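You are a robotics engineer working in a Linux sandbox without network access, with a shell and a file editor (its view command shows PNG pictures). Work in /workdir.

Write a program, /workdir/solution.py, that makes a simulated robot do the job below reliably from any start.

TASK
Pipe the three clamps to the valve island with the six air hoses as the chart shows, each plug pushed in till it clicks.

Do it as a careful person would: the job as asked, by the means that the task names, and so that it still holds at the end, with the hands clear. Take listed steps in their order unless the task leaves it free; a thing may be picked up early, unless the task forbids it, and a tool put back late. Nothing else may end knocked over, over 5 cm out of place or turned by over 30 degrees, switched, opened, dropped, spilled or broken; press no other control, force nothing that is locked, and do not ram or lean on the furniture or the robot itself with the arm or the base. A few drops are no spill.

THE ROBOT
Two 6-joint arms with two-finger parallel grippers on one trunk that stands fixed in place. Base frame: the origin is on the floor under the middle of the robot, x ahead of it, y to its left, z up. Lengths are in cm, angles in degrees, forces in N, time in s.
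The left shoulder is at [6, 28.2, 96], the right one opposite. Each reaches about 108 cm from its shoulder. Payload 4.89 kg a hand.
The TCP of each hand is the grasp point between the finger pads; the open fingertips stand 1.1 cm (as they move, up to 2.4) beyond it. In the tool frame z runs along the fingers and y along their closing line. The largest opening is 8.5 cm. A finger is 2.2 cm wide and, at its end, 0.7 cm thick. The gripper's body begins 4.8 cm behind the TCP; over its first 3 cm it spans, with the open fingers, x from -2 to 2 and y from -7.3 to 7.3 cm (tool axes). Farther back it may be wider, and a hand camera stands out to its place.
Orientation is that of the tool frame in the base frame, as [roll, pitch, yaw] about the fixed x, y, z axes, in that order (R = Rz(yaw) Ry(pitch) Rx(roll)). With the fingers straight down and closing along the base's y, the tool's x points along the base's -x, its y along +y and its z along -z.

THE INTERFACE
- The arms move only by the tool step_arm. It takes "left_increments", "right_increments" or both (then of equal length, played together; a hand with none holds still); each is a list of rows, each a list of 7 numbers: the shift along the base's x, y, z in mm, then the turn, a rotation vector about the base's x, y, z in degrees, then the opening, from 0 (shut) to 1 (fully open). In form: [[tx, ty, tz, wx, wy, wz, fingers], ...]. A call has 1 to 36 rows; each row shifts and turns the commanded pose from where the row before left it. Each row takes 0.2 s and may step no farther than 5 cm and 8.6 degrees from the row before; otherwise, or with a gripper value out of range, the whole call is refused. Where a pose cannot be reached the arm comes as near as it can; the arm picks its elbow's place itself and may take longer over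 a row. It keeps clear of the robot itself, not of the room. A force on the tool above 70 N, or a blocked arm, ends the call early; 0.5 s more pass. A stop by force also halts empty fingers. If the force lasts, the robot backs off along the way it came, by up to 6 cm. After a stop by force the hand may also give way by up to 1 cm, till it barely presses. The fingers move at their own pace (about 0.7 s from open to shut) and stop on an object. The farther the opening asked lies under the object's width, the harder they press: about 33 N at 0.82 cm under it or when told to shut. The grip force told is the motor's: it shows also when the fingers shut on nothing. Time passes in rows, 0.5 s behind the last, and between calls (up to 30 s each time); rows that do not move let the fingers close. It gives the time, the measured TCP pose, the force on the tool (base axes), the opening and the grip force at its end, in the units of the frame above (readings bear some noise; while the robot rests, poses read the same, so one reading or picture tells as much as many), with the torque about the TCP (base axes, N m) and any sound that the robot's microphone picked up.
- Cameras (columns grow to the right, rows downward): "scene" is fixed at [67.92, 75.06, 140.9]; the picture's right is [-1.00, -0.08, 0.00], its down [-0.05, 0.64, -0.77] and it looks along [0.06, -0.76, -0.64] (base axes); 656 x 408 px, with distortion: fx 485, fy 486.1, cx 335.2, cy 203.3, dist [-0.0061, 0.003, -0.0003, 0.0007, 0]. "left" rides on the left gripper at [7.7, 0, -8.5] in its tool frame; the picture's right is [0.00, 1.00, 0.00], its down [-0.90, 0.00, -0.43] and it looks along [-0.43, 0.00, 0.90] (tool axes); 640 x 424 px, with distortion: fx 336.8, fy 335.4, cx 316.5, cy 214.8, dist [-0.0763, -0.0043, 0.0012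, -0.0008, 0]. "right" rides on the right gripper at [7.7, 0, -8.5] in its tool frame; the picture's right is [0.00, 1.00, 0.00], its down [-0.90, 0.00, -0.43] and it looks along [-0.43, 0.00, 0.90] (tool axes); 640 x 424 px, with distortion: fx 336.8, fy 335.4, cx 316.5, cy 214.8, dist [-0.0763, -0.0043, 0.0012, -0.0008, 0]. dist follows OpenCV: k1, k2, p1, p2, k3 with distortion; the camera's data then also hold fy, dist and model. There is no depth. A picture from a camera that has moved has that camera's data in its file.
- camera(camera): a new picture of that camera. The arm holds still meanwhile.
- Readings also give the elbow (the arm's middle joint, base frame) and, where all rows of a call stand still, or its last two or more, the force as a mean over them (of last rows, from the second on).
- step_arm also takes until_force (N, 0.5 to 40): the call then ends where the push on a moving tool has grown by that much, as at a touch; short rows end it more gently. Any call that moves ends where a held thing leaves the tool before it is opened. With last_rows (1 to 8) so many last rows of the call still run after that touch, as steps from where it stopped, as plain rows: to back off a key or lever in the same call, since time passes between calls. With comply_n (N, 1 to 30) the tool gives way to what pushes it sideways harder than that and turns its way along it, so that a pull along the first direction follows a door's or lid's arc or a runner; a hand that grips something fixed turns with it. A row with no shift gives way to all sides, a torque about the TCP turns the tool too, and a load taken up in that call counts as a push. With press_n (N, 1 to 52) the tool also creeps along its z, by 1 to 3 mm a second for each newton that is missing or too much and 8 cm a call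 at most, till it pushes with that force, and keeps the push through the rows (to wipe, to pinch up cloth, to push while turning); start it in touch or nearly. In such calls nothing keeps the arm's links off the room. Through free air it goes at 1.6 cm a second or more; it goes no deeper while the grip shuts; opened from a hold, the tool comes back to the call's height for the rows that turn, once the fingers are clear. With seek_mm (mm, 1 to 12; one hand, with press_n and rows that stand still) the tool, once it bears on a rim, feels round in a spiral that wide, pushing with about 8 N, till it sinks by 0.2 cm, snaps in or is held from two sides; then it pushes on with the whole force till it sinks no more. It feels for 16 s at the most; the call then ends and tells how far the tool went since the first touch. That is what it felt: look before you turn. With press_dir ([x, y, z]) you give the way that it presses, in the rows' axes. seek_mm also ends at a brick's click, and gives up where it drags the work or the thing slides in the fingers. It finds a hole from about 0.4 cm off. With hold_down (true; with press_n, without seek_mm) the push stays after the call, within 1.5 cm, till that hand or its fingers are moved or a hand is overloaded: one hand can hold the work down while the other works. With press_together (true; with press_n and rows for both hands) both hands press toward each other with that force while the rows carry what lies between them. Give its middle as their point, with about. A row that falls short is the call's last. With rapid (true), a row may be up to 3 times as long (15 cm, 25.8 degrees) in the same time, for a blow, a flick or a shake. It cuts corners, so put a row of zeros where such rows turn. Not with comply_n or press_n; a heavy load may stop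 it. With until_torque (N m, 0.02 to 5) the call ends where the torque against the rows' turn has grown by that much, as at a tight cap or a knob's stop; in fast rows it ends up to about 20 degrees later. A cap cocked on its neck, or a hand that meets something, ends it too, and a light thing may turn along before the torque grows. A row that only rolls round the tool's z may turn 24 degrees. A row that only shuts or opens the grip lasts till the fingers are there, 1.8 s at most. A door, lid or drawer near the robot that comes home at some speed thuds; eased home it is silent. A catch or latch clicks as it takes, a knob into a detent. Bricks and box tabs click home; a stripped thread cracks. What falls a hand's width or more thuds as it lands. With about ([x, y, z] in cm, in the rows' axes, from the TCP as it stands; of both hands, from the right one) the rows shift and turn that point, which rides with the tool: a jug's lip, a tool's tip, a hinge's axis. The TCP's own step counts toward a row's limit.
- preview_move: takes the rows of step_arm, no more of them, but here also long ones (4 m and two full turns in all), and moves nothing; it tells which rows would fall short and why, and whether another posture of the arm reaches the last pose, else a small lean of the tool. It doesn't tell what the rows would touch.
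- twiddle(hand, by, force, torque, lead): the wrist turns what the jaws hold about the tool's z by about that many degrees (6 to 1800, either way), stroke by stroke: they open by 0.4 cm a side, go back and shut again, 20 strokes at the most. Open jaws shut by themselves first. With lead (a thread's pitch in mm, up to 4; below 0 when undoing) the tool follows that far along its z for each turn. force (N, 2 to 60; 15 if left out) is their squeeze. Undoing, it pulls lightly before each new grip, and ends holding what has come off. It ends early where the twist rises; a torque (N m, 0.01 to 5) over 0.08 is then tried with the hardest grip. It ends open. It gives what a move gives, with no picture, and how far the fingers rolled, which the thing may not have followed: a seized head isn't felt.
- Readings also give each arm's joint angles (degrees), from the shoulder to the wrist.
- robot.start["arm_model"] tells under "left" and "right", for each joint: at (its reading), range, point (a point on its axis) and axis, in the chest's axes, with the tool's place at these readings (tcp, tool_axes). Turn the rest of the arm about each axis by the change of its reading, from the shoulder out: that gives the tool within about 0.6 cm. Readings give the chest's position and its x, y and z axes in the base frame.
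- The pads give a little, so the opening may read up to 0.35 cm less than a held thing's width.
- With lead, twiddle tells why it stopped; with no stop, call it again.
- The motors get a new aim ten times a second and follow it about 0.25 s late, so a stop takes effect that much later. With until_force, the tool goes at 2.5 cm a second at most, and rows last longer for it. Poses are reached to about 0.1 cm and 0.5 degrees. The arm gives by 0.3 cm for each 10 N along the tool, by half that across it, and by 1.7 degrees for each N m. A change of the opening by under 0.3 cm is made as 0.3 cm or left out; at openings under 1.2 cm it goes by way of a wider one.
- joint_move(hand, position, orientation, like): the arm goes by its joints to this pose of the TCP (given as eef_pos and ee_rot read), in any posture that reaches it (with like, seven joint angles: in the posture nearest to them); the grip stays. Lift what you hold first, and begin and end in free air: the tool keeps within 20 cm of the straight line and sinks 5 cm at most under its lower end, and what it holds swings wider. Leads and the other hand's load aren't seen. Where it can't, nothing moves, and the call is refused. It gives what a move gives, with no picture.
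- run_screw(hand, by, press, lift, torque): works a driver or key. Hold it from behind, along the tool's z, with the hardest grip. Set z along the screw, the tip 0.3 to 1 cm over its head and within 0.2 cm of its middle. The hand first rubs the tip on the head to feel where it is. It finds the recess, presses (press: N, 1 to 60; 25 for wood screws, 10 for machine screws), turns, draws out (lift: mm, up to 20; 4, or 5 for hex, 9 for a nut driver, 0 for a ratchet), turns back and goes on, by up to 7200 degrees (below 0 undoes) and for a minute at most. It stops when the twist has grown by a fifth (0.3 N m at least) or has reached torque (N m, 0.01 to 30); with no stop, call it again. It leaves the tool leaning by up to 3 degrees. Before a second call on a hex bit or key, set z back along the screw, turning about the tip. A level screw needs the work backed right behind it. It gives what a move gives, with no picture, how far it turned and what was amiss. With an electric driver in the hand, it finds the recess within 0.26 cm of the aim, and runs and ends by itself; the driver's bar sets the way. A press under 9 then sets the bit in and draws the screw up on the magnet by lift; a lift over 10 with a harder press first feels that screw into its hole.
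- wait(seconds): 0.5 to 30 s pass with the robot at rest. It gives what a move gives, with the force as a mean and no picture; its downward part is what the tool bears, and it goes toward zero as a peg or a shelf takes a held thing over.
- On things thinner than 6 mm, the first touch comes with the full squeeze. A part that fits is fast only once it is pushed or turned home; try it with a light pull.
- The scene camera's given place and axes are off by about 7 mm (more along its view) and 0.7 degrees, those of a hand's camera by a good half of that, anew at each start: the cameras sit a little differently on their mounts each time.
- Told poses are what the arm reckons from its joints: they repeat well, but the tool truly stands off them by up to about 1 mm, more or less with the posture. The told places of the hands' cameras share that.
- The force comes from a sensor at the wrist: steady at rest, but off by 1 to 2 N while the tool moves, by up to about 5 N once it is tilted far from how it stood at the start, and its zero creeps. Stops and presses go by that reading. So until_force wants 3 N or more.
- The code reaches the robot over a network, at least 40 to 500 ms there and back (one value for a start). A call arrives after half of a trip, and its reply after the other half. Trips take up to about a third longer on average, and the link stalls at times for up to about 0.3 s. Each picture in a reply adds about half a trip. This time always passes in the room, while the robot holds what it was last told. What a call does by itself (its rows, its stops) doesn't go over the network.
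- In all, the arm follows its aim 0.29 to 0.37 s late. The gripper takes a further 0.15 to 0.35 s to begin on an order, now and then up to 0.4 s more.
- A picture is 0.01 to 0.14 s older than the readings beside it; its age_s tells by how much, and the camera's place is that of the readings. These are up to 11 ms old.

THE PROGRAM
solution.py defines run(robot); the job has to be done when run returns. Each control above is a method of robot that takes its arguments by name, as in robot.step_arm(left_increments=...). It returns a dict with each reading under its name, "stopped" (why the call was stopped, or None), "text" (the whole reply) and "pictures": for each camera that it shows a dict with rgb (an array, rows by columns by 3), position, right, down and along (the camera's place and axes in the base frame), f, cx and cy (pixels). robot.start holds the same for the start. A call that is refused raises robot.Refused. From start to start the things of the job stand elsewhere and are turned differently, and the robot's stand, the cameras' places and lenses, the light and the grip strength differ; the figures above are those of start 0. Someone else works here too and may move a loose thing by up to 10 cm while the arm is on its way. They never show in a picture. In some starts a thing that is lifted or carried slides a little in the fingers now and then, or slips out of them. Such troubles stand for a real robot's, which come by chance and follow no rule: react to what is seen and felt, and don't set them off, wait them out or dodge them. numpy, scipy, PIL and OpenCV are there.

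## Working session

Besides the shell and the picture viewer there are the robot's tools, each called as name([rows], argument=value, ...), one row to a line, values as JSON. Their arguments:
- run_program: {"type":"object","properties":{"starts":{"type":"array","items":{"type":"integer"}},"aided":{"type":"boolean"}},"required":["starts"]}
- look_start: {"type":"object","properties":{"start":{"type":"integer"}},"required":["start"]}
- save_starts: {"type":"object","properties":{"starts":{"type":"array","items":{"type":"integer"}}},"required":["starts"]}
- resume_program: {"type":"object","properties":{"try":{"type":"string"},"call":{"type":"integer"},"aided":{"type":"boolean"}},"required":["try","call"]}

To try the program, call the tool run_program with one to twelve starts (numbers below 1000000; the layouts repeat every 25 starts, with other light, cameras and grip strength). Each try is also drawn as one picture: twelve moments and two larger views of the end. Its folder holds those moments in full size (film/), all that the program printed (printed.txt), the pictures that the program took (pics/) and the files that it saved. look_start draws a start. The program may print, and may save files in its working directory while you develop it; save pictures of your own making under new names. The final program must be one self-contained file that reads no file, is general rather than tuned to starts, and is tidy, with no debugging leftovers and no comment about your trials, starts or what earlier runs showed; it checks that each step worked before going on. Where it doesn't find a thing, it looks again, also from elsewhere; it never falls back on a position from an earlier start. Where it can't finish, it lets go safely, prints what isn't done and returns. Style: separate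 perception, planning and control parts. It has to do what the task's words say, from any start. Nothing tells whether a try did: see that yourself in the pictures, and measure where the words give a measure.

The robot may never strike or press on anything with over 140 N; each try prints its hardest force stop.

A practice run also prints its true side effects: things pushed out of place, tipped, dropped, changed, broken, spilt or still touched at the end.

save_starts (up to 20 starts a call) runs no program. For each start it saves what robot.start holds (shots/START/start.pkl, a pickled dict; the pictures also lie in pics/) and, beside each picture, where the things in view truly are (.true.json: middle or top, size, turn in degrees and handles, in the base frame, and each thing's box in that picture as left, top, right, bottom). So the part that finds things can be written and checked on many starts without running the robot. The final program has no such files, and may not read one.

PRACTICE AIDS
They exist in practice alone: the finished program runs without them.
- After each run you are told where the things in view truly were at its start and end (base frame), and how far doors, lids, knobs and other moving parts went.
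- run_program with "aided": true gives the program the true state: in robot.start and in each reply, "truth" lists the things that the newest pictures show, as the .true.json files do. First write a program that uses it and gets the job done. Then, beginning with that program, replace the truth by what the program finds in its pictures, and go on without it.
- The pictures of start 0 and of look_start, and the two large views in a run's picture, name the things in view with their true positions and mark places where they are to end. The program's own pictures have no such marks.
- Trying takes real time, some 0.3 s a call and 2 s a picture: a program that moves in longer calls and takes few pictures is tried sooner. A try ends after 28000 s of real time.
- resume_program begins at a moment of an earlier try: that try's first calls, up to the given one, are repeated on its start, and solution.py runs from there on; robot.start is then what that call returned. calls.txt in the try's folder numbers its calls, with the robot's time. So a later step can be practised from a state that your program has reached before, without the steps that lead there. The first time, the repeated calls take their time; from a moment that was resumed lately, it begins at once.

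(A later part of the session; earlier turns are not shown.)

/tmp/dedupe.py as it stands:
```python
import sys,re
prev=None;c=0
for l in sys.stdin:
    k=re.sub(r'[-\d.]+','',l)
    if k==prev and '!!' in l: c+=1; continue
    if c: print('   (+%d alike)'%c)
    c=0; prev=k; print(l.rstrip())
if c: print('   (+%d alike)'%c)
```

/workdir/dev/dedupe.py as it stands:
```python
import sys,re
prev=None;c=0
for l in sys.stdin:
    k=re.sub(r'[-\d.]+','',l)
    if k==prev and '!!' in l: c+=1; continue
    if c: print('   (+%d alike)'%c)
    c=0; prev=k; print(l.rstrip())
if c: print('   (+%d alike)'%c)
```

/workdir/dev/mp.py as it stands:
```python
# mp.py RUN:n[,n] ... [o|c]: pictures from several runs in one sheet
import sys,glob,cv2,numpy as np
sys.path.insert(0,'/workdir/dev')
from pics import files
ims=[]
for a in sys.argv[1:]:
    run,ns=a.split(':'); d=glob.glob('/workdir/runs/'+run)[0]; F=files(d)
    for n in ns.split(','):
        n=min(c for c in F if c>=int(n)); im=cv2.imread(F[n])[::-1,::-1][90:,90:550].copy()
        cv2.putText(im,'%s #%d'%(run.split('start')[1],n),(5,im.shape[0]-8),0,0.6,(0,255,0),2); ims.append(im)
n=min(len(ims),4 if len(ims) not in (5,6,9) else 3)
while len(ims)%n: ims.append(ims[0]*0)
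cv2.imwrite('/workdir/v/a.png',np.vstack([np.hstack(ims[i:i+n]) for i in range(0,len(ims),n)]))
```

run_program(starts=[110,122,106,113,116,117,119,102,103,107,108,109])

```text
start 110: the program ran to its end; ended at 636 s after 227 calls; force stops 0; side effects: none; picture: runs/019_start110/film.png
truly, at the start (base frame, cm): blue air hose middle [54.4, 31.1, 74.3]; blue hose plug middle [65.4, 37.2, 74.7], turned -72.0 degrees; blue hose plug middle [66.9, 32.6, 74.7], turned -72.0 degrees; red air hose middle [54.3, 23.8, 74.6]; red hose plug middle [66.6, 25.3, 74.7], turned -91.0 degrees; red hose plug middle [66.5, 23.6, 74.7], turned -83.0 degrees; red air hose middle [53.1, 17.6, 74.5]; red hose plug middle [65.2, 18.0, 74.7], turned -101.0 degrees; red hose plug middle [65.4, 13.5, 74.7], turned -97.0 degrees; blue air hose middle [60.1, 12.2, 74.4]; blue hose plug middle [71.8, 14.5, 74.7], turned -93.0 degrees; blue hose plug middle [72.9, 9.0, 74.7], turned -95.0 degrees; red air hose middle [58.7, 0.5, 74.3]; red hose plug middle [71.1, 2.9, 74.7], turned -90.0 degrees; red hose plug middle [71.1, -1.9, 74.7], turned -90.0 degrees; blue air hose middle [51.0, -13.2, 74.3]
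truly, at the end (base frame, cm): blue air hose middle [66.1, 27.7, 76.3]; blue hose plug middle [77.5, 37.6, 78.0], turned -90.0 degrees; blue hose plug middle [77.6, 18.0, 78.0], turned -90.0 degrees; red air hose middle [66.2, 23.8, 76.0]; red hose plug middle [77.6, 33.4, 78.0], turned -90.0 degrees; red hose plug middle [77.5, 14.0, 78.0], turned -90.0 degrees; red air hose middle [67.9, 9.0, 76.2]; red hose plug middle [77.5, 22.0, 78.0], turned -90.0 degrees; red hose plug middle [77.5, -5.6, 78.0], turned -91.0 degrees; blue air hose middle [67.5, 11.7, 76.4]; blue hose plug middle [77.6, 26.0, 78.0], turned -90.0 degrees; blue hose plug middle [77.5, -1.4, 78.0], turned -90.0 degrees; red air hose middle [66.7, -5.1, 75.9]; red hose plug middle [77.5, 6.0, 78.0], turned -89.0 degrees; red hose plug middle [77.5, -16.6, 78.0], turned -90.0 degrees; blue air hose middle [66.5, -1.1, 76.3]
PRINT Looking again: a red plug did not go in | PRINT All six hoses are fitted as the chart shows. | real 1198 cpu 31 calls 227

start 122: the program ran to its end; ended at 595 s after 221 calls; force stops 0; side effects: none; picture: runs/019_start122/film.png
truly, at the start (base frame, cm): blue air hose middle [66.4, 37.0, 74.3]; blue hose plug middle [78.6, 33.9, 74.7], turned -115.0 degrees; blue hose plug middle [76.5, 29.5, 74.7], turned -115.0 degrees; red air hose middle [66.1, 18.4, 74.3]; red hose plug middle [78.7, 17.5, 74.7], turned -105.0 degrees; red hose plug middle [77.4, 12.9, 74.7], turned -105.0 degrees; red air hose middle [65.4, -0.9, 74.9]; red hose plug middle [75.3, 6.7, 74.7], turned -63.0 degrees; red hose plug middle [77.4, 2.4, 74.7], turned -63.0 degrees; blue air hose middle [58.3, -0.2, 74.3]; blue hose plug middle [70.6, -2.6, 74.7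], turned -112.0 degrees; blue hose plug middle [68.8, -7.1, 74.7], turned -112.0 degrees; red air hose middle [65.6, -14.8, 74.3]; red hose plug middle [78.2, -15.3, 74.7], turned -104.0 degrees; red hose plug middle [77.1, -20.0, 74.7], turned -104.0 degrees; blue air hose middle [54.9, -27.0, 74.3]
truly, at the end (base frame, cm): blue air hose middle [71.2, 17.8, 76.2]; blue hose plug middle [82.6, 27.6, 78.0], turned -90.0 degrees; blue hose plug middle [82.5, 8.0, 78.0], turned -90.0 degrees; red air hose middle [71.4, 14.6, 76.1]; red hose plug middle [82.6, 23.4, 78.0], turned -90.0 degrees; red hose plug middle [82.5, 4.0, 78.0], turned -91.0 degrees; red air hose middle [72.5, -1.1, 76.8]; red hose plug middle [82.5, 12.0, 78.0], turned -90.0 degrees; red hose plug middle [82.5, -15.6, 78.0], turned -91.0 degrees; blue air hose middle [72.8, 1.5, 76.5]; blue hose plug middle [82.5, 15.9, 78.0], turned -88.0 degrees; blue hose plug middle [82.5, -11.4, 78.0], turned -90.0 degrees; red air hose middle [71.6, -15.1, 76.3]; red hose plug middle [82.5, -4.0, 78.0], turned -90.0 degrees; red hose plug middle [82.5, -26.6, 78.0], turned -90.0 degrees; blue air hose middle [71.5, -10.9, 76.5]
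PRINT All six hoses are fitted as the chart shows. | real 1138 cpu 27 calls 221

start 106: the program ran to its end; ended at 630 s after 209 calls; force stops 0; side effects: none; picture: runs/019_start106/film.png
truly, at the start (base frame, cm): blue air hose middle [66.5, 18.9, 74.7]; blue hose plug middle [76.9, 25.6, 74.7], turned 126.0 degrees; blue hose plug middle [78.2, 20.7, 74.8], turned 93.0 degrees; red air hose middle [64.9, 19.8, 74.3]; red hose plug middle [77.3, 14.9, 74.7], turned -119.0 degrees; red hose plug middle [73.2, 11.4, 74.7], turned -118.0 degrees; red air hose middle [63.1, -0.3, 74.3]; red hose plug middle [75.6, 0.7, 74.7], turned -96.0 degrees; red hose plug middle [75.1, -4.1, 74.7], turned -96.0 degrees; blue air hose middle [56.8, -16.1, 74.3]; blue hose plug middle [68.7, -12.0, 74.7], turned -82.0 degrees; blue hose plug middle [69.4, -16.7, 74.7], turned -82.0 degrees; red air hose middle [63.4, -26.5, 74.3]; red hose plug middle [75.9, -25.5, 74.7], turned -97.0 degrees; red hose plug middle [75.4, -30.3, 74.7], turned -97.0 degrees; blue air hose middle [55.3, -40.3, 74.3]
truly, at the end (base frame, cm): blue air hose middle [71.2, 7.8, 76.5]; blue hose plug middle [82.5, -2.0, 78.0], turned 90.0 degrees; blue hose plug middle [82.6, 17.6, 78.0], turned 90.0 degrees; red air hose middle [71.2, 3.6, 76.1]; red hose plug middle [82.5, 13.4, 78.0], turned -90.0 degrees; red hose plug middle [82.5, -6.0, 78.0], turned -90.0 degrees; red air hose middle [72.8, -11.1, 76.3]; red hose plug middle [82.6, 2.0, 78.0], turned -90.0 degrees; red hose plug middle [82.5, -25.6, 78.0], turned -90.0 degrees; blue air hose middle [72.5, -8.5, 76.2]; blue hose plug middle [82.5, 5.9, 78.0], turned -89.0 degrees; blue hose plug middle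 [82.5, -21.4, 78.0], turned -90.0 degrees; red air hose middle [71.7, -25.4, 76.0]; red hose plug middle [82.5, -14.0, 78.0], turned -90.0 degrees; red hose plug middle [82.5, -36.6, 78.0], turned -90.0 degrees; blue air hose middle [71.5, -21.1, 76.3]
PRINT All six hoses are fitted as the chart shows. | real 1104 cpu 25 calls 209

start 113: the program ran to its end; ended at 695 s after 237 calls; force stops 0; side effects: none; picture: runs/019_start113/film.png
truly, at the start (base frame, cm): blue air hose middle [63.7, 15.7, 74.5]; blue hose plug middle [71.9, 25.8, 74.8], turned -50.0 degrees; blue hose plug middle [75.6, 20.1, 74.8], turned -59.0 degrees; red air hose middle [65.9, 13.1, 74.6]; red hose plug middle [78.8, 12.6, 74.7], turned -103.0 degrees; red hose plug middle [76.8, 7.1, 74.7], turned -107.0 degrees; red air hose middle [63.4, 3.1, 74.3]; red hose plug middle [75.8, 1.0, 74.7], turned -111.0 degrees; red hose plug middle [74.1, -3.5, 74.7], turned -111.0 degrees; blue air hose middle [61.0, -9.7, 75.5]; blue hose plug middle [72.8, -7.9, 74.8], turned -96.0 degrees; blue hose plug middle [72.3, -12.8, 74.7], turned -96.0 degrees; red air hose middle [50.2, -14.9, 74.1]; red hose plug middle [62.3, -11.2, 74.8], turned -84.0 degrees; red hose plug middle [62.6, -16.2, 74.7], turned -85.0 degrees; blue air hose middle [65.7, -25.8, 74.3]
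truly, at the end (base frame, cm): blue air hose middle [71.2, 12.8, 76.2]; blue hose plug middle [82.6, 22.6, 78.0], turned -90.0 degrees; blue hose plug middle [82.5, 3.0, 78.0], turned -90.0 degrees; red air hose middle [71.2, 8.7, 76.2]; red hose plug middle [82.6, 18.4, 78.0], turned -90.0 degrees; red hose plug middle [82.5, -1.0, 78.0], turned -90.0 degrees; red air hose middle [72.6, -6.3, 77.0]; red hose plug middle [82.5, 7.0, 78.0], turned -89.0 degrees; red hose plug middle [82.5, -20.6, 78.0], turned -91.0 degrees; blue air hose middle [72.8, -3.4, 76.8]; blue hose plug middle [82.6, 11.0, 78.0], turned -90.0 degrees; blue hose plug middle [82.5, -16.4, 78.0], turned -90.0 degrees; red air hose middle [71.9, -18.8, 76.7]; red hose plug middle [82.5, -9.0, 78.0], turned -90.0 degrees; red hose plug middle [82.5, -31.6, 78.0], turned -91.0 degrees; blue air hose middle [71.6, -16.8, 77.3]
PRINT Looking again: a red plug did not go in | PRINT All six hoses are fitted as the chart shows. | real 1318 cpu 32 calls 237

start 116: the program ran to its end; ended at 1055 s after 509 calls; force stops 0; side effects: none; picture: runs/019_start116/film.png
truly, at the start (base frame, cm): blue air hose middle [62.8, 27.1, 74.3]; blue hose plug middle [75.0, 24.0, 74.7], turned -115.0 degrees; blue hose plug middle [73.0, 19.6, 74.7], turned -115.0 degrees; red air hose middle [71.7, 4.1, 74.3]; red hose plug middle [79.9, 13.2, 74.7], turned -58.0 degrees; red hose plug middle [83.4, 9.4, 74.7], turned -53.0 degrees; red air hose middle [71.0, -5.0, 74.7]; red hose plug middle [82.7, -1.0, 74.7], turned 113.0 degrees; red hose plug middle [82.5, -6.3, 74.8], turned 77.0 degrees; blue air hose middle [69.6, -10.3, 74.3]; blue hose plug middle [82.1, -8.5,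 74.7], turned -93.0 degrees; blue hose plug middle [81.8, -13.3, 74.7], turned -93.0 degrees; red air hose middle [70.7, -30.8, 74.6]; red hose plug middle [77.8, -20.6, 74.8], turned -48.0 degrees; red hose plug middle [81.5, -24.0, 74.8], turned -49.0 degrees; blue air hose middle [73.9, -29.0, 74.3]
truly, at the end (base frame, cm): blue air hose middle [76.2, 12.7, 76.2]; blue hose plug middle [87.6, 22.6, 78.0], turned -90.0 degrees; blue hose plug middle [87.5, 3.0, 78.0], turned -90.0 degrees; red air hose middle [76.2, 8.8, 75.9]; red hose plug middle [87.6, 18.4, 78.0], turned -90.0 degrees; red hose plug middle [87.5, -1.0, 78.0], turned -90.0 degrees; red air hose middle [79.1, -7.0, 76.0]; red hose plug middle [87.5, -20.6, 78.0], turned 89.0 degrees; red hose plug middle [87.5, 7.0, 78.0], turned 91.0 degrees; blue air hose middle [77.6, -2.8, 76.1]; blue hose plug middle [87.5, 11.0, 78.0], turned -90.0 degrees; blue hose plug middle [87.5, -16.4, 78.0], turned -90.0 degrees; red air hose middle [75.9, -19.8, 75.9]; red hose plug middle [87.5, -31.6, 78.0], turned 90.0 degrees; red hose plug middle [84.0, -4.5, 74.8], turned 132.0 degrees; blue air hose middle [76.6, -17.4, 76.4]
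 PRINT Looking again: the fingers cannot get at a red plug | PRINT Looking again: the fingers cannot get at a red plug | PRINT Looking again: the fingers cannot get at a red plug | PRINT Looking again: the fingers cannot get at a red plug | PRINT Looking again: the fingers cannot get at a red plug | PRINT Not finished (too many attempts): counted from the left, these p | real 1839 cpu 81 calls 509

start 117: the program ran to its end; ended at 648 s after 219 calls; force stops 0; side effects: none; picture: runs/019_start117/film.png
truly, at the start (base frame, cm): blue air hose middle [70.7, 29.2, 74.3]; blue hose plug middle [82.6, 33.2, 74.7], turned -82.0 degrees; blue hose plug middle [83.3, 28.4, 74.7], turned -81.0 degrees; red air hose middle [64.2, 19.5, 74.3]; red hose plug middle [76.3, 15.7, 74.7], turned -119.0 degrees; red hose plug middle [73.7, 11.7, 74.7], turned -119.0 degrees; red air hose middle [68.8, 8.7, 74.3]; red hose plug middle [81.5, 8.7, 74.7], turned -104.0 degrees; red hose plug middle [80.3, 4.1, 74.7], turned -104.0 degrees; blue air hose middle [70.9, -7.8, 74.3]; blue hose plug middle [83.2, -5.5, 74.7], turned -91.0 degrees; blue hose plug middle [83.2, -10.3, 74.7], turned -91.0 degrees; red air hose middle [64.2, -19.6, 74.5]; red hose plug middle [75.5, -13.7, 74.8], turned -72.0 degrees; red hose plug middle [76.6, -18.3, 74.9], turned -74.0 degrees; blue air hose middle [72.7, -18.6, 74.4]
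truly, at the end (base frame, cm): blue air hose middle [76.2, 17.7, 76.1]; blue hose plug middle [87.6, 27.6, 78.0], turned -90.0 degrees; blue hose plug middle [87.5, 8.0, 78.0], turned -90.0 degrees; red air hose middle [76.2, 13.7, 76.0]; red hose plug middle [87.5, 23.4, 78.0], turned -90.0 degrees; red hose plug middle [87.5, 4.0, 78.0], turned -90.0 degrees; red air hose middle [77.7, -1.8, 75.9]; red hose plug middle [87.5, 12.0, 78.0], turned -89.0 degrees; red hose plug middle [87.5, -15.6, 78.0], turned -91.0 degrees; blue air hose middle [77.5, 2.2, 76.3]; blue hose plug middle [87.6, 16.0, 78.0], turned -90.0 degrees; blue hose plug middle [87.5, -11.4, 78.0], turned -90.0 degrees; red air hose middle [77.2, -13.9, 76.3]; red hose plug middle [87.5, -4.0, 78.0], turned -90.0 degrees; red hose plug middle [87.5, -26.6, 78.0], turned -90.0 degrees; blue air hose middle [76.8, -11.6, 76.3]
PRINT All six hoses are fitted as the chart shows. | real 1189 cpu 29 calls 219

start 119: the program ran to its end; ended at 599 s after 241 calls; force stops 0; side effects: none; picture: runs/019_start119/film.png
truly, at the start (base frame, cm): blue air hose middle [66.1, 22.4, 74.3]; blue hose plug middle [74.8, 31.5, 74.7], turned -55.0 degrees; blue hose plug middle [77.6, 27.5, 74.7], turned -55.0 degrees; red air hose middle [55.3, 10.9, 74.3]; red hose plug middle [67.6, 13.8, 74.7], turned -88.0 degrees; red hose plug middle [67.7, 9.0, 74.7], turned -88.0 degrees; red air hose middle [54.8, -4.0, 74.3]; red hose plug middle [66.2, 1.3, 74.7], turned -76.0 degrees; red hose plug middle [67.4, -3.3, 74.7], turned -76.0 degrees; blue air hose middle [52.7, -16.0, 74.5]; blue hose plug middle [64.3, -10.1, 74.7], turned -73.0 degrees; blue hose plug middle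 [64.6, -14.8, 74.8], turned -68.0 degrees; red air hose middle [62.7, -19.8, 74.3]; red hose plug middle [75.0, -17.6, 74.7], turned -90.0 degrees; red hose plug middle [75.0, -22.3, 74.7], turned -91.0 degrees; blue air hose middle [54.9, -28.5, 74.3]
truly, at the end (base frame, cm): blue air hose middle [66.2, 12.6, 76.2]; blue hose plug middle [77.6, 22.6, 78.0], turned -90.0 degrees; blue hose plug middle [77.5, 3.0, 78.0], turned -90.0 degrees; red air hose middle [66.2, 8.6, 76.1]; red hose plug middle [77.6, 18.4, 78.0], turned -90.0 degrees; red hose plug middle [77.5, -1.0, 78.0], turned -90.0 degrees; red air hose middle [67.8, -6.1, 76.2]; red hose plug middle [77.6, 7.0, 78.0], turned -90.0 degrees; red hose plug middle [77.5, -20.6, 78.0], turned -91.0 degrees; blue air hose middle [67.7, -3.5, 76.3]; blue hose plug middle [77.5, 10.9, 78.0], turned -89.0 degrees; blue hose plug middle [77.5, -16.4, 78.0], turned -90.0 degrees; red air hose middle [66.8, -19.6, 76.1]; red hose plug middle [77.5, -9.0, 78.0], turned -90.0 degrees; red hose plug middle [77.5, -31.6, 78.0], turned -90.0 degrees; blue air hose middle [66.7, -17.3, 76.2]
PRINT All six hoses are fitted as the chart shows. | real 1129 cpu 30 calls 241

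start 102: the program ran to its end; ended at 548 s after 207 calls; force stops 0; side effects: none; picture: runs/019_start102/film.png
truly, at the start (base frame, cm): blue air hose middle [66.1, 26.0, 74.3]; blue hose plug middle [78.6, 27.2, 74.7], turned -95.0 degrees; blue hose plug middle [78.2, 22.5, 74.7], turned -95.0 degrees; red air hose middle [62.3, 11.6, 74.3]; red hose plug middle [74.9, 11.7, 74.7], turned -101.0 degrees; red hose plug middle [74.0, 7.0, 74.7], turned -101.0 degrees; red air hose middle [71.2, -4.8, 74.3]; red hose plug middle [81.2, 2.9, 74.7], turned -63.0 degrees; red hose plug middle [83.2, -1.4, 74.7], turned -63.0 degrees; blue air hose middle [63.7, -10.2, 74.5]; blue hose plug middle [75.9, -8.0, 74.8], turned -93.0 degrees; blue hose plug middle [76.2, -13.2, 74.7], turned -93.0 degrees; red air hose middle [69.1, -23.4, 74.3]; red hose plug middle [80.7, -18.7, 74.7], turned -79.0 degrees; red hose plug middle [81.6, -23.4, 74.7], turned -79.0 degrees; blue air hose middle [65.8, -38.8, 74.3]
truly, at the end (base frame, cm): blue air hose middle [76.2, 12.7, 76.2]; blue hose plug middle [87.5, 22.6, 78.0], turned -90.0 degrees; blue hose plug middle [87.5, 3.0, 78.0], turned -90.0 degrees; red air hose middle [76.2, 8.7, 76.1]; red hose plug middle [87.6, 18.4, 78.0], turned -90.0 degrees; red hose plug middle [87.5, -1.0, 78.0], turned -90.0 degrees; red air hose middle [77.8, -6.1, 76.2]; red hose plug middle [87.6, 7.0, 78.0], turned -90.0 degrees; red hose plug middle [87.5, -20.6, 78.0], turned -90.0 degrees; blue air hose middle [77.6, -3.5, 76.2]; blue hose plug middle [87.5, 11.0, 78.0], turned -89.0 degrees; blue hose plug middle [87.5, -16.4, 78.0], turned -90.0 degrees; red air hose middle [76.7, -20.4,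 76.1]; red hose plug middle [87.5, -9.0, 78.0], turned -90.0 degrees; red hose plug middle [87.5, -31.6, 78.0], turned -90.0 degrees; blue air hose middle [76.5, -16.1, 76.3]
PRINT All six hoses are fitted as the chart shows. | real 1056 cpu 24 calls 207

start 103: the program ran to its end; ended at 606 s after 219 calls; force stops 0; side effects: none; picture: runs/019_start103/film.png
truly, at the start (base frame, cm): blue air hose middle [70.1, 30.9, 74.3]; blue hose plug middle [82.5, 28.7, 74.7], turned -111.0 degrees; blue hose plug middle [80.8, 24.2, 74.7], turned -111.0 degrees; red air hose middle [69.3, 14.4, 74.3]; red hose plug middle [81.8, 13.1, 74.7], turned -107.0 degrees; red hose plug middle [80.4, 8.5, 74.7], turned -107.0 degrees; red air hose middle [70.5, -1.2, 74.3]; red hose plug middle [81.9, 4.0, 74.7], turned -76.0 degrees; red hose plug middle [83.0, -0.7, 74.7], turned -76.0 degrees; blue air hose middle [71.4, -11.3, 74.3]; blue hose plug middle [83.7, -8.8, 74.7], turned -89.0 degrees; blue hose plug middle [83.8, -13.6, 74.7], turned -89.0 degrees; red air hose middle [67.8, -19.3, 74.3]; red hose plug middle [80.4, -19.4, 74.7], turned -102.0 degrees; red hose plug middle [79.4, -24.1, 74.7], turned -102.0 degrees; blue air hose middle [69.0, -38.4, 74.3]
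truly, at the end (base frame, cm): blue air hose middle [76.2, 12.6, 76.3]; blue hose plug middle [87.6, 22.6, 78.0], turned -90.0 degrees; blue hose plug middle [87.5, 3.0, 78.0], turned -90.0 degrees; red air hose middle [76.2, 8.9, 75.9]; red hose plug middle [87.5, 18.4, 78.0], turned -90.0 degrees; red hose plug middle [87.5, -1.0, 78.0], turned -90.0 degrees; red air hose middle [77.7, -6.1, 76.1]; red hose plug middle [87.5, 7.0, 78.0], turned -89.0 degrees; red hose plug middle [87.5, -20.6, 78.0], turned -91.0 degrees; blue air hose middle [77.8, -3.6, 76.2]; blue hose plug middle [87.5, 11.0, 78.0], turned -90.0 degrees; blue hose plug middle [87.5, -16.4, 78.0], turned -90.0 degrees; red air hose middle [76.6, -19.4, 76.4]; red hose plug middle [87.5, -9.0, 78.0], turned -90.0 degrees; red hose plug middle [87.5, -31.6, 78.0], turned -90.0 degrees; blue air hose middle [76.7, -17.4, 76.4]
PRINT All six hoses are fitted as the chart shows. | real 1101 cpu 26 calls 219

start 107: the program ran to its end; ended at 629 s after 232 calls; force stops 0; side effects: none; picture: runs/019_start107/film.png
truly, at the start (base frame, cm): blue air hose middle [64.3, 43.7, 74.3]; blue hose plug middle [76.7, 41.9, 74.7], turned -110.0 degrees; blue hose plug middle [75.1, 37.3, 74.7], turned -110.0 degrees; red air hose middle [62.1, 26.0, 74.3]; red hose plug middle [74.3, 29.1, 74.7], turned -87.0 degrees; red hose plug middle [74.6, 24.3, 74.7], turned -87.0 degrees; red air hose middle [58.6, 14.1, 74.3]; red hose plug middle [71.1, 15.7, 74.7], turned -94.0 degrees; red hose plug middle [70.8, 10.9, 74.7], turned -94.0 degrees; blue air hose middle [66.7, 4.0, 74.3]; blue hose plug middle [78.3, 8.8, 74.7], turned -79.0 degrees; blue hose plug middle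 [79.3, 4.1, 74.7], turned -79.0 degrees; red air hose middle [61.7, -4.7, 74.3]; red hose plug middle [74.2, -3.5, 74.7], turned -96.0 degrees; red hose plug middle [73.7, -8.3, 74.7], turned -96.0 degrees; blue air hose middle [50.2, -15.2, 74.1]
truly, at the end (base frame, cm): blue air hose middle [71.2, 27.6, 76.3]; blue hose plug middle [82.6, 37.6, 78.0], turned -90.0 degrees; blue hose plug middle [82.6, 18.0, 78.0], turned -90.0 degrees; red air hose middle [71.2, 23.7, 75.9]; red hose plug middle [82.5, 33.4, 78.0], turned -90.0 degrees; red hose plug middle [82.5, 14.0, 78.0], turned -90.0 degrees; red air hose middle [72.6, 8.2, 76.3]; red hose plug middle [82.5, 22.0, 78.0], turned -90.0 degrees; red hose plug middle [82.5, -5.6, 78.0], turned -90.0 degrees; blue air hose middle [72.6, 12.3, 76.1]; blue hose plug middle [82.5, 26.0, 78.0], turned -90.0 degrees; blue hose plug middle [82.5, -1.4, 78.0], turned -90.0 degrees; red air hose middle [71.7, -5.2, 76.0]; red hose plug middle [82.5, 6.0, 78.0], turned -90.0 degrees; red hose plug middle [82.6, -16.6, 78.0], turned -90.0 degrees; blue air hose middle [71.5, -1.2, 76.3]
PRINT All six hoses are fitted as the chart shows. | real 1187 cpu 28 calls 232

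start 108: the program ran to its end; ended at 629 s after 242 calls; force stops 0; side effects: none; picture: runs/019_start108/film.png
truly, at the start (base frame, cm): blue air hose middle [67.9, 23.5, 74.3]; blue hose plug middle [80.5, 23.6, 74.7], turned -100.0 degrees; blue hose plug middle [79.6, 18.9, 74.7], turned -100.0 degrees; red air hose middle [60.9, 5.2, 74.3]; red hose plug middle [73.4, 6.8, 74.7], turned -94.0 degrees; red hose plug middle [73.0, 2.0, 74.7], turned -94.0 degrees; red air hose middle [64.6, -8.5, 74.5]; red hose plug middle [76.0, -3.7, 74.7], turned -77.0 degrees; red hose plug middle [77.2, -8.1, 74.7], turned -79.0 degrees; blue air hose middle [63.4, -14.4, 74.5]; blue hose plug middle [76.0, -15.7, 74.7], turned 88.0 degrees; blue hose plug middle [73.5, -19.4, 74.9], turned 54.0 degrees; red air hose middle [59.5, -26.5, 74.3]; red hose plug middle [71.6, -22.5, 74.7], turned -83.0 degrees; red hose plug middle [71.9, -27.4, 74.7], turned -81.0 degrees; blue air hose middle [50.5, -31.9, 74.3]
truly, at the end (base frame, cm): blue air hose middle [71.3, 6.7, 76.7]; blue hose plug middle [82.5, 17.6, 78.0], turned -89.0 degrees; blue hose plug middle [82.5, -2.0, 78.0], turned -90.0 degrees; red air hose middle [72.0, 1.6, 75.9]; red hose plug middle [82.5, 13.4, 78.0], turned -89.0 degrees; red hose plug middle [82.5, -6.0, 78.0], turned -91.0 degrees; red air hose middle [72.7, -11.6, 75.9]; red hose plug middle [82.5, 2.0, 78.0], turned -89.0 degrees; red hose plug middle [82.5, -25.6, 78.0], turned -91.0 degrees; blue air hose middle [74.3, -7.7, 77.2]; blue hose plug middle [82.5, -21.4, 78.0], turned -91.0 degrees; blue hose plug middle [82.5, 5.9, 78.0], turned 92.0 degrees; red air hose middle [71.8, -24.4, 76.2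]; red hose plug middle [82.5, -14.0, 78.0], turned -90.0 degrees; red hose plug middle [82.5, -36.6, 78.0], turned -90.0 degrees; blue air hose middle [71.6, -22.2, 76.5]
PRINT Looking again: a hose holds a blue plug back | PRINT All six hoses are fitted as the chart shows. | real 1267 cpu 30 calls 242

start 109: the program ran to its end; ended at 869 s after 326 calls; force stops 0; side effects: none; picture: runs/019_start109/film.png
truly, at the start (base frame, cm): blue air hose middle [59.7, 34.8, 74.3]; blue hose plug middle [72.0, 37.2, 74.7], turned -90.0 degrees; blue hose plug middle [72.0, 32.4, 74.7], turned -90.0 degrees; red air hose middle [60.6, 21.9, 74.3]; red hose plug middle [73.3, 23.0, 74.7], turned -93.0 degrees; red hose plug middle [72.5, 18.4, 74.7], turned -98.0 degrees; red air hose middle [64.5, 13.5, 74.3]; red hose plug middle [77.1, 11.7, 74.7], turned -110.0 degrees; red hose plug middle [75.2, 7.4, 74.7], turned -108.0 degrees; blue air hose middle [61.6, -1.7, 74.3]; blue hose plug middle [73.6, 2.2, 74.7], turned -83.0 degrees; blue hose plug middle [74.1, -2.6, 74.7], turned -83.0 degrees; red air hose middle [63.2, -14.0, 74.3]; red hose plug middle [73.7, -7.1, 74.7], turned -68.0 degrees; red hose plug middle [75.5, -11.5, 74.7], turned -68.0 degrees; blue air hose middle [74.4, -28.2, 74.3]
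truly, at the end (base frame, cm): blue air hose middle [71.2, 22.7, 76.2]; blue hose plug middle [82.6, 32.6, 78.0], turned -90.0 degrees; blue hose plug middle [82.6, 13.0, 78.0], turned -90.0 degrees; red air hose middle [71.2, 18.7, 76.1]; red hose plug middle [82.6, 28.4, 78.0], turned -90.0 degrees; red hose plug middle [82.5, 9.0, 78.0], turned -90.0 degrees; red air hose middle [72.8, 3.9, 76.2]; red hose plug middle [82.6, 17.0, 78.0], turned -90.0 degrees; red hose plug middle [82.5, -10.6, 78.0], turned -90.0 degrees; blue air hose middle [72.6, 6.5, 76.2]; blue hose plug middle [82.6, 21.0, 78.0], turned -90.0 degrees; blue hose plug middle [82.5, -6.4, 78.0], turned -90.0 degrees; red air hose middle [71.7, -10.3, 75.8]; red hose plug middle [82.5, 1.0, 78.0], turned -89.0 degrees; red hose plug middle [82.5, -21.6, 78.0], turned -91.0 degrees; blue air hose middle [72.4, -6.6, 77.1]
oking again: something lies under the fingers | PRINT Looking again: something lies under the fingers | PRINT Looking again: something lies under the fingers | PRINT Looking again: something lies under the fingers | PRINT Looking again: something lies under the fingers | PRINT Looking again: a blue plug did not go in | PRINT All six hoses are fitted as the chart shows. | real 1463 cpu 39 calls 326
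```

```bash
cd /workdir && python3 dev/brief.py '019_*' | python3 dev/dedupe.py
```

```text
===== 019_start102  chart ok bench 74.03 real 1056 cpu 24 calls 207
.8
#38 0 b(-11.3,-1.4,h36) 2 c0.75 l0 o2.5 z2.50 SLIDE-4.0/1.0 BACK4.6 held p-0 s0.96 0.68,-0.04,0.03 SNAP .7.11.3.9.6.10.5.1.4.0
#206 seats !! DONE n12 -0.13..-0.05
===== 019_start103  chart ok bench 74.00 real 1101 cpu 26 calls 219
.3.9.5.1.8.2.6.10.4.0
#173 8 r(-8.6,-14.8,h-10) 7 c0.37 r0 o2.5 z2.50 SLIDE-2.4/1.6 BACK2.5 held p-0 s0.88 -0.06,-0.03,-0.01 SNAP
#191 7 r(-8.8,-20.1,h-39) 11 c1.72 haul0.92 HAUL@(-21,-10)by(-5,5) r0 o1.3 z2.45 .11
#218 seats !! DONE n12 -0.14..-0.07
===== 019_start106  chart ok bench 73.94 real 1104 cpu 25 calls 209
.8.2.7.11
#86 11 r(-8.3,10.3,h-6) 3 c0.36 l0 o2.5 z2.50 SLIDE3.1/1.0 held p-0 s0.92 0.03,0.00,-0.01 SNAP .9.6.10.5.1.4.0
#208 seats !! DONE n12 -0.14..-0.09
===== 019_start107  chart ok bench 73.87 real 1187 cpu 28 calls 232
.5.1.2
#68 5 b(-4.3,-6.1,h-32) 8 c0.00 l15 o2.7 z2.75 held p0 s0.92 0.14,0.15,0.01 seek[0.7,-0.01,0.12] NOSNAP SNAP .7.11
#115 9 r(-12.9,5.1,h-4) 3 c1.93 haul0.24 HAUL@(-19,6)by(-7,0) r0 o1.3 z2.45
#127 9 r(-17.9,6.5,h8) 3 c0.15 l15 o2.7 z2.75 BACK1.0 held p0 s0.92 0.22,0.17,0.02 SNAP
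#143 7 r(-14.1,-1.3,h-64) 9 c3.06 haul0.33 HAUL@(-19,7)by(-9,2) r0 o1.3 z2.45 .9
#170 0 b(-21.5,-23.1,h1) 6 raised 0.3 c0.00 l15 o2.7 z3.04 held p1 s0.88 -0.07,0.14,0.01 seek[0.45,0.03,0.21] SNAP .10.4.0
#231 seats !! DONE n12 -0.14..-0.09
===== 019_start108  chart ok bench 73.97 real 1267 cpu 30 calls 242
.9.3.5.1.4.0
#113 2 b(-10.3,-9.7,h-35) 2 c0.45 r0 o2.5 z2.50 SLIDE3.1/1.0 held p1 s0.79 0.09,0.13,0.04 seek[0.94,-0.04,-0.05] SNAP
#131 5 b(-5.3,15.1,h43) 8 c0.63 r15 o2.7 z2.75 BACK2.0 GUARD UNHOOK GUARD !! a hose holds a blue plug back
#146 5 b(-11.7,21.5,h66) 8 raised 1.0 c1.06 haul1.44 HAUL@(-14,17)by(-10,6) l0 o1.3 z2.45 GUARD SNAG
#160 5 b(-14.5,21.9,h73) 8 c0.89 r0 o2.5 z2.50 SLIDE4.6/0.0 held p-1 s1.00 -0.22,0.18,-0.04 SNAP
#177 0 b(-21.7,-17.8,h10) 6 c0.51 r0 o2.5 z2.50 SLIDE3.1/1.0 held p-0 s0.79 -0.09,0.13,-0.01 SNAP .10.7
#224 8 r(-8.5,-19.6,h-39) 11 c0.97 r0 o2.5 z2.50 SLIDE-3.2/1.0 held p-0 s0.88 0.09,0.11,-0.01 SNAP
#241 seats !! DONE n12 -0.09..-0.04
===== 019_start109  chart ok bench 74.03 real 1463 cpu 39 calls 326
.8
#41 0 b(-7.9,-1.2,h36) 2 c0.07 l15 o2.7 z2.75 BACK1.2 held p-0 s0.88 0.01,-0.01,-0.01 SNAP .7.11.3.9
#117 8 r(-11.5,12.9,h-8) 5 c0.00 l15 o2.7 z2.75 BACK0.7 held p-0 s0.96 -0.05,-0.01,-0.01 SNAP .1
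#148 4 b(2.9,-32.6,h-7) 6 nogrip nogrip nogrip haul0.43 HAUL@(-3,-32)by(-7,0) r0 o1.3 z2.45 .6
#175 2 b(-4.1,-27.5,h-33) 10 nogrip nogrip nogrip haul3.11 HAUL@(-19,-17)by(-3,6) r0 o1.3 z2.45 !! something lies under the fingers
   (+5 alike)
#259 2 b(-5.1,-27.6,h-35) 10 c6.57 haul4.73 HAUL@(-13,-21)by(-2,7) r0 o1.3 z2.45 !! something lies under the fingers
   (+2 alike)
#286 2 b(-6.0,-28.1,h-41) 10 c5.15 haul4.79 r15 o2.7 z2.75 !! something lies under the fingers
#294 2 b(-8.4,-28.0,h-63) 10 c0.36 r0 o2.5 z2.50 SLIDE3.1/1.0 held p-1 s1.00 -0.68,-0.06,-0.06 PUTDOWN(-8,-20)h-0 !! a blue plug did not go in .10
#325 seats !! DONE n12 -0.18..-0.08
===== 019_start110  chart ok bench 74.02 real 1198 cpu 31 calls 227
.11.7.3
#71 9 r(-13.5,-0.1,h-19) 9 c0.53 r0 o2.5 z2.50 SLIDE-3.2/1.0 BACK3.4 held p-4 s0.71 1.17,0.04,0.25 PUTDOWN(-8,-11)h0 !! a red plug did not go in .9.8.2.4.0.1.5
#193 3 b(-15.7,-21.4,h-2) 6 c0.50 l0 o2.5 z2.50 SLIDE-3.2/1.0 BACK3.8 held p0 s0.88 -0.07,0.03,-0.01 SNAP .10
#226 seats !! DONE n12 -0.15..-0.09
===== 019_start113  chart ok bench 74.04 real 1318 cpu 32 calls 237
.9.3.4.0
#83 10 r(-5.3,8.2,h-1) 5 c4.12 haul0.37 HAUL@(-14,8)by(-12,-3) l0 o1.3 z2.45 .5
#110 9 r(-14.0,13.2,h6) 1 c0.38 l0 o2.5 z2.50 SLIDE3.1/1.0 held None PUTDOWN(-8,21)h-0 !! a red plug did not go in .1
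#141 5 b(-11.3,-8.2,h-6) 8 c0.39 r0 o2.5 z2.50 SLIDE3.1/1.0 held p-0 s1.00 -0.03,0.08,-0.01 SNAP .2.6.10
#203 11 r(-15.9,-13.2,h-39) 11 c0.41 r0 o2.5 z2.50 SLIDE3.1/1.0 held p-0 s0.83 -0.01,0.07,-0.01 SNAP
#220 8 r(-11.3,3.6,h57) 7 c0.04 r15 o2.7 z2.75 BACK1.4 held p-0 s0.96 -0.09,0.06,-0.02 SNAP
#236 seats !! DONE n12 -0.13..-0.09
===== 019_start116  chart ok bench 74.03 real 1839 cpu 81 calls 509
.9.3
#53 10 r(-5.4,13.7,h37) 5 c1.15 r15 o2.7 z2.75 !! something lies under the fingers
#61 10 r(-5.4,13.7,h37) 5 c2.77 haul0.32 HAUL@(-10,10)by(-7,2) l0 o1.3 z2.45
#73 10 r(-11.5,14.8,h32) 5 c0.56 r15 o2.5 z2.70 SLIDE-3.2/1.0 BACK3.7 held p-0 s0.88 0.51,-0.08,0.04 SNAP .1.8.2.6.10.4.0
#196 6 r(-12.4,-15.2,h-0) 7 c0.37 r0 o2.5 z2.50 SLIDE3.1/1.0 held p1 s0.92 -0.65,-0.09,-0.16 PUTDOWN(-8,-6)h0 !! a red plug did not go in
#212 8 r(-5.7,-14.5,h-2) 11 c0.95 r0 o2.5 z2.50 SLIDE-4.7/1.0 BACK6.0 GUARD held p1 s1.00 0.08,-0.05,0.02 NOSNAP NOSNAP NOCLICK
#231 seats n11 -0.18..0.47
#231 8 PRESS 11 r15 o2.6 z5.99 SNAP
#241 6 r(-4.7,-0.2,h44) 7 nogrip nogrip nogrip nohaul !! the fingers cannot get at a red plug
   (+21 alike)
#373 6 r(-4.6,-0.4,h43) 7 raised 0.3 nogrip nogrip nogrip nohaul !! the fingers cannot get at a red plug
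#379 6 r(-4.7,-0.2,h44) 7 nogrip nogrip nogrip nohaul !! the fingers cannot get at a red plug
   (+20 alike)
#505 6 r(-4.6,-0.3,h44) 7 nogrip nogrip nogrip nohaul !! the fingers cannot get at a red plug !! Not finished (too many attempts): counted from the left, these ports have no plug clicked
===== 019_start117  chart ok bench 73.98 real 1189 cpu 29 calls 219
.3.9.5.1.4.0.8.2.7
#158 9 r(-8.8,-17.1,h-40) 11 c4.28 haul0.41 HAUL@(-17,-10)by(-9,-2) r0 o1.3 z2.45 .11
#185 1 b(-4.7,-21.7,h-59) 6 c0.28 r25 o2.7 z2.79 held p-1 s0.96 0.17,-0.05,-0.00 NOSNAP SNAP
#201 3 b(-11.6,-24.4,h-69) 10 c0.41 r0 o2.5 z2.50 SLIDE3.1/1.0 held p0 s0.96 -0.04,-0.09,-0.00 SNAP
#218 seats !! DONE n12 -0.15..-0.06
===== 019_start119  chart ok bench 74.02 real 1129 cpu 30 calls 241
#26 1 b(-14.3,-10.4,h22) 8 c0.36 r0 o2.5 z2.50 SLIDE3.1/1.0 held p-0 s1.00 0.00,0.01,-0.02 SNAP
#43 0 b(-10.6,-0.8,h45) 2 c0.39 l0 o2.5 z2.50 SLIDE-2.4/1.6 BACK2.8 held p-0 s0.88 0.05,-0.03,-0.01 SNAP .6.10
#91 8 r(-2.6,-13.5,h-25) 7 nogrip nogrip nogrip haul0.65 HAUL@(-21,-6)by(-8,-5) l0 o1.3 z2.45
#103 8 r(-8.4,-10.7,h-0) 7 c0.40 r0 o2.5 z2.50 SLIDE-2.4/1.6 BACK3.2 held p-0 s1.00 -0.03,0.01,-0.01 SNAP .11.9
#151 9 r(-2.6,10.8,h25) 3 c0.00 l15 o2.7 z2.75 GUARD UNHOOK held p-1 s0.96 -0.07,-0.03,-0.03 SNAP .5.1
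#198 4 b(-1.3,31.7,h37) 4 nogrip nogrip nogrip haul0.26 HAUL@(-5,29)by(-6,-4) l0 o1.3 z2.45 .4.0
#240 seats !! DONE n12 -0.14..-0.03
===== 019_start122  chart ok bench 73.98 real 1138 cpu 27 calls 221
.7.11.9.3
#83 11 r(-6.5,12.4,h-16) 5 c0.09 l15 o2.7 z2.75 BACK1.3 held p0 s0.92 -0.04,0.12,0.00 SNAP .1.4.0.2
#159 2 b(-7.4,-13.3,h-59) 8 c4.08 haul0.78 HAUL@(-17,-0)by(-8,8) r0 o1.3 z2.45 GUARD SNAG
#173 2 b(-10.1,-7.5,h112) 8 c2.50 nohaul r0 o2.5 z2.50 SLIDE4.7/0.0 held p0 s0.92 0.05,0.09,-0.00 SNAP .6.10
#220 seats !! DONE n12 -0.15..-0.09
```

```bash
cd /workdir && python3 dev/mp.py 019_start116:211,214,240,243 019_start109:174,175,177,261
```

```text
(no output)
```

View /workdir/v/a.png

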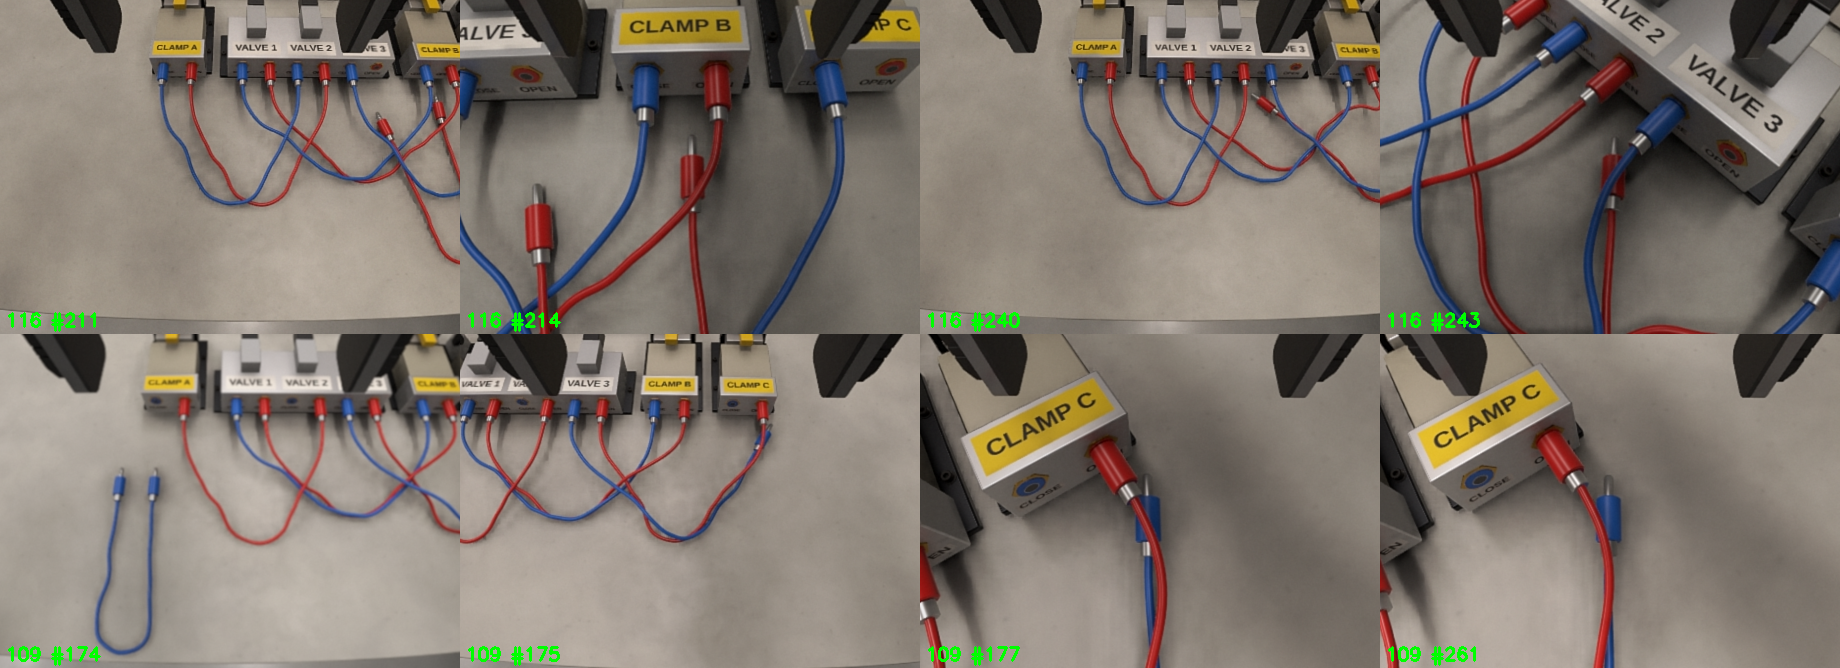

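```bash
cd /workdir && awk '/^  #219 /,/^  #229 /' runs/019_start116/log.txt | cut -c1-170; awk '/^  #129 /,/^  #146 /' runs/019_start108/log.txt | grep -A8 "'until_force': 6" | cut -c1-150 | head -12;  python3 dev/mp.py 019_start113:112,119 019_start110:73,81 019_start108:131,133,146,148
```

```text
  #219 t566(5) r n1  [ 81.68 -19.36  76.46] [ 179.9    0.  -179.6] F[0.9, -1.9, 1.4] o1.48/31   
  #220 t569(13) r n14 {'until_force': 6.0} [ 75.69 -19.28  76.81] [ 179.9    0.  -179.5] F[-0.2, -0.1, -0.5] o1.48/30   
  #221 t581(35) r n13 {'until_force': 6.0} [ 82.56 -31.8   79.74] [179.9   0.  179.9] F[-0.2, 0.2, 0.3] o1.48/31   
  #222 cam right
NOTE held p1 s1.00 0.08,-0.05,0.02
  ring [-0.    0.03 -0.09]
  #223 t582(4) r n3  [ 84.14 -31.73  79.57] [179.9  -0.4 179.9] F[-0.9, 0.5, 0.1] o1.48/31   
  #224 t586(10) r n17 {'until_force': 12.0} [ 85.35 -31.63  79.51] [-179.7   -1.2  179.2] F[-5.5, 2.1, -0.2] o1.48/31   
  #225 t592(10) r n25 {'until_force': 30.0} [ 85.94 -31.63  79.48] [-179.7   -1.9  179.1] F[-13.4, 1.1, 0.2] o1.48/30   
  #226 t599(11) r n30 {'until_force': 30.0} [ 86.54 -31.67  79.41] [-179.7   -1.4  179.2] F[1.6, 2.9, -3.1] o1.48/31   
NOTE NOCLICK
  #227 t600(2) r n1  [ 86.54 -31.66  79.42] [-179.8   -1.6  179.2] F[0.0, 0.1, 0.3] o2.64/0   
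  #228 t605(4) r n22 {'until_force': 4.5} [ 86.51 -31.76  90.13] [-179.8   -0.8  179.2] F[-0.4, -0.3, 0.1] o2.64/0   
  #229 t608(3) lr n11     
  #137 t341(6) r n6 {'until_force': 6.0} [75.74  3.55 77.06] [-179.9   14.9 -135.6] F[0.3, 0.8, 1.0] o1.47/36   
  #138 t345(14) r n16 {'until_force': 6.0} [75.72  3.58 83.67] [-179.9   14.9 -135.6] F[0.3, 1.2, -1.4] o1.47/36  stopped in row 4 (right hand): the f
NOTE UNHOOK
  #139 t347(11) r n16 {'until_force': 6.0} [75.65  3.83 83.4 ] [ 179.5   14.5 -176.6] F[0.1, 3.5, -2.3] o1.47/36  stopped in row 9 (right hand): the f
  #140 t349(8) r n6 {'until_force': 6.0} [75.72  3.39 84.23] [ 179.9   15.  -135.7] F[0.7, 2.4, -3.0] o1.47/36   
PRINT Looking again: a hose holds a blue plug back
  #141 t350(6) r n15 {'until_force': 4} [75.77  3.43 83.3 ] [ 179.9   15.  -135.7] F[-0.7, 1.3, 0.0] o1.47/36  stopped in row 5 (right hand): the forc
  #142 t352(4) r n1  [75.76  3.38 83.31] [ 179.9   15.  -135.7] F[-0.3, 0.6, 1.1] o2.56/0   
  #143 t356(4) r n14 {'until_force': 4.5} [75.71  3.37 89.97] [ 179.9   15.  -135.7] F[0.1, 0.0, 0.7] o2.56/0   
  #144 t358(2) lr n9     
  #145 cam left
  #146 cam right
```

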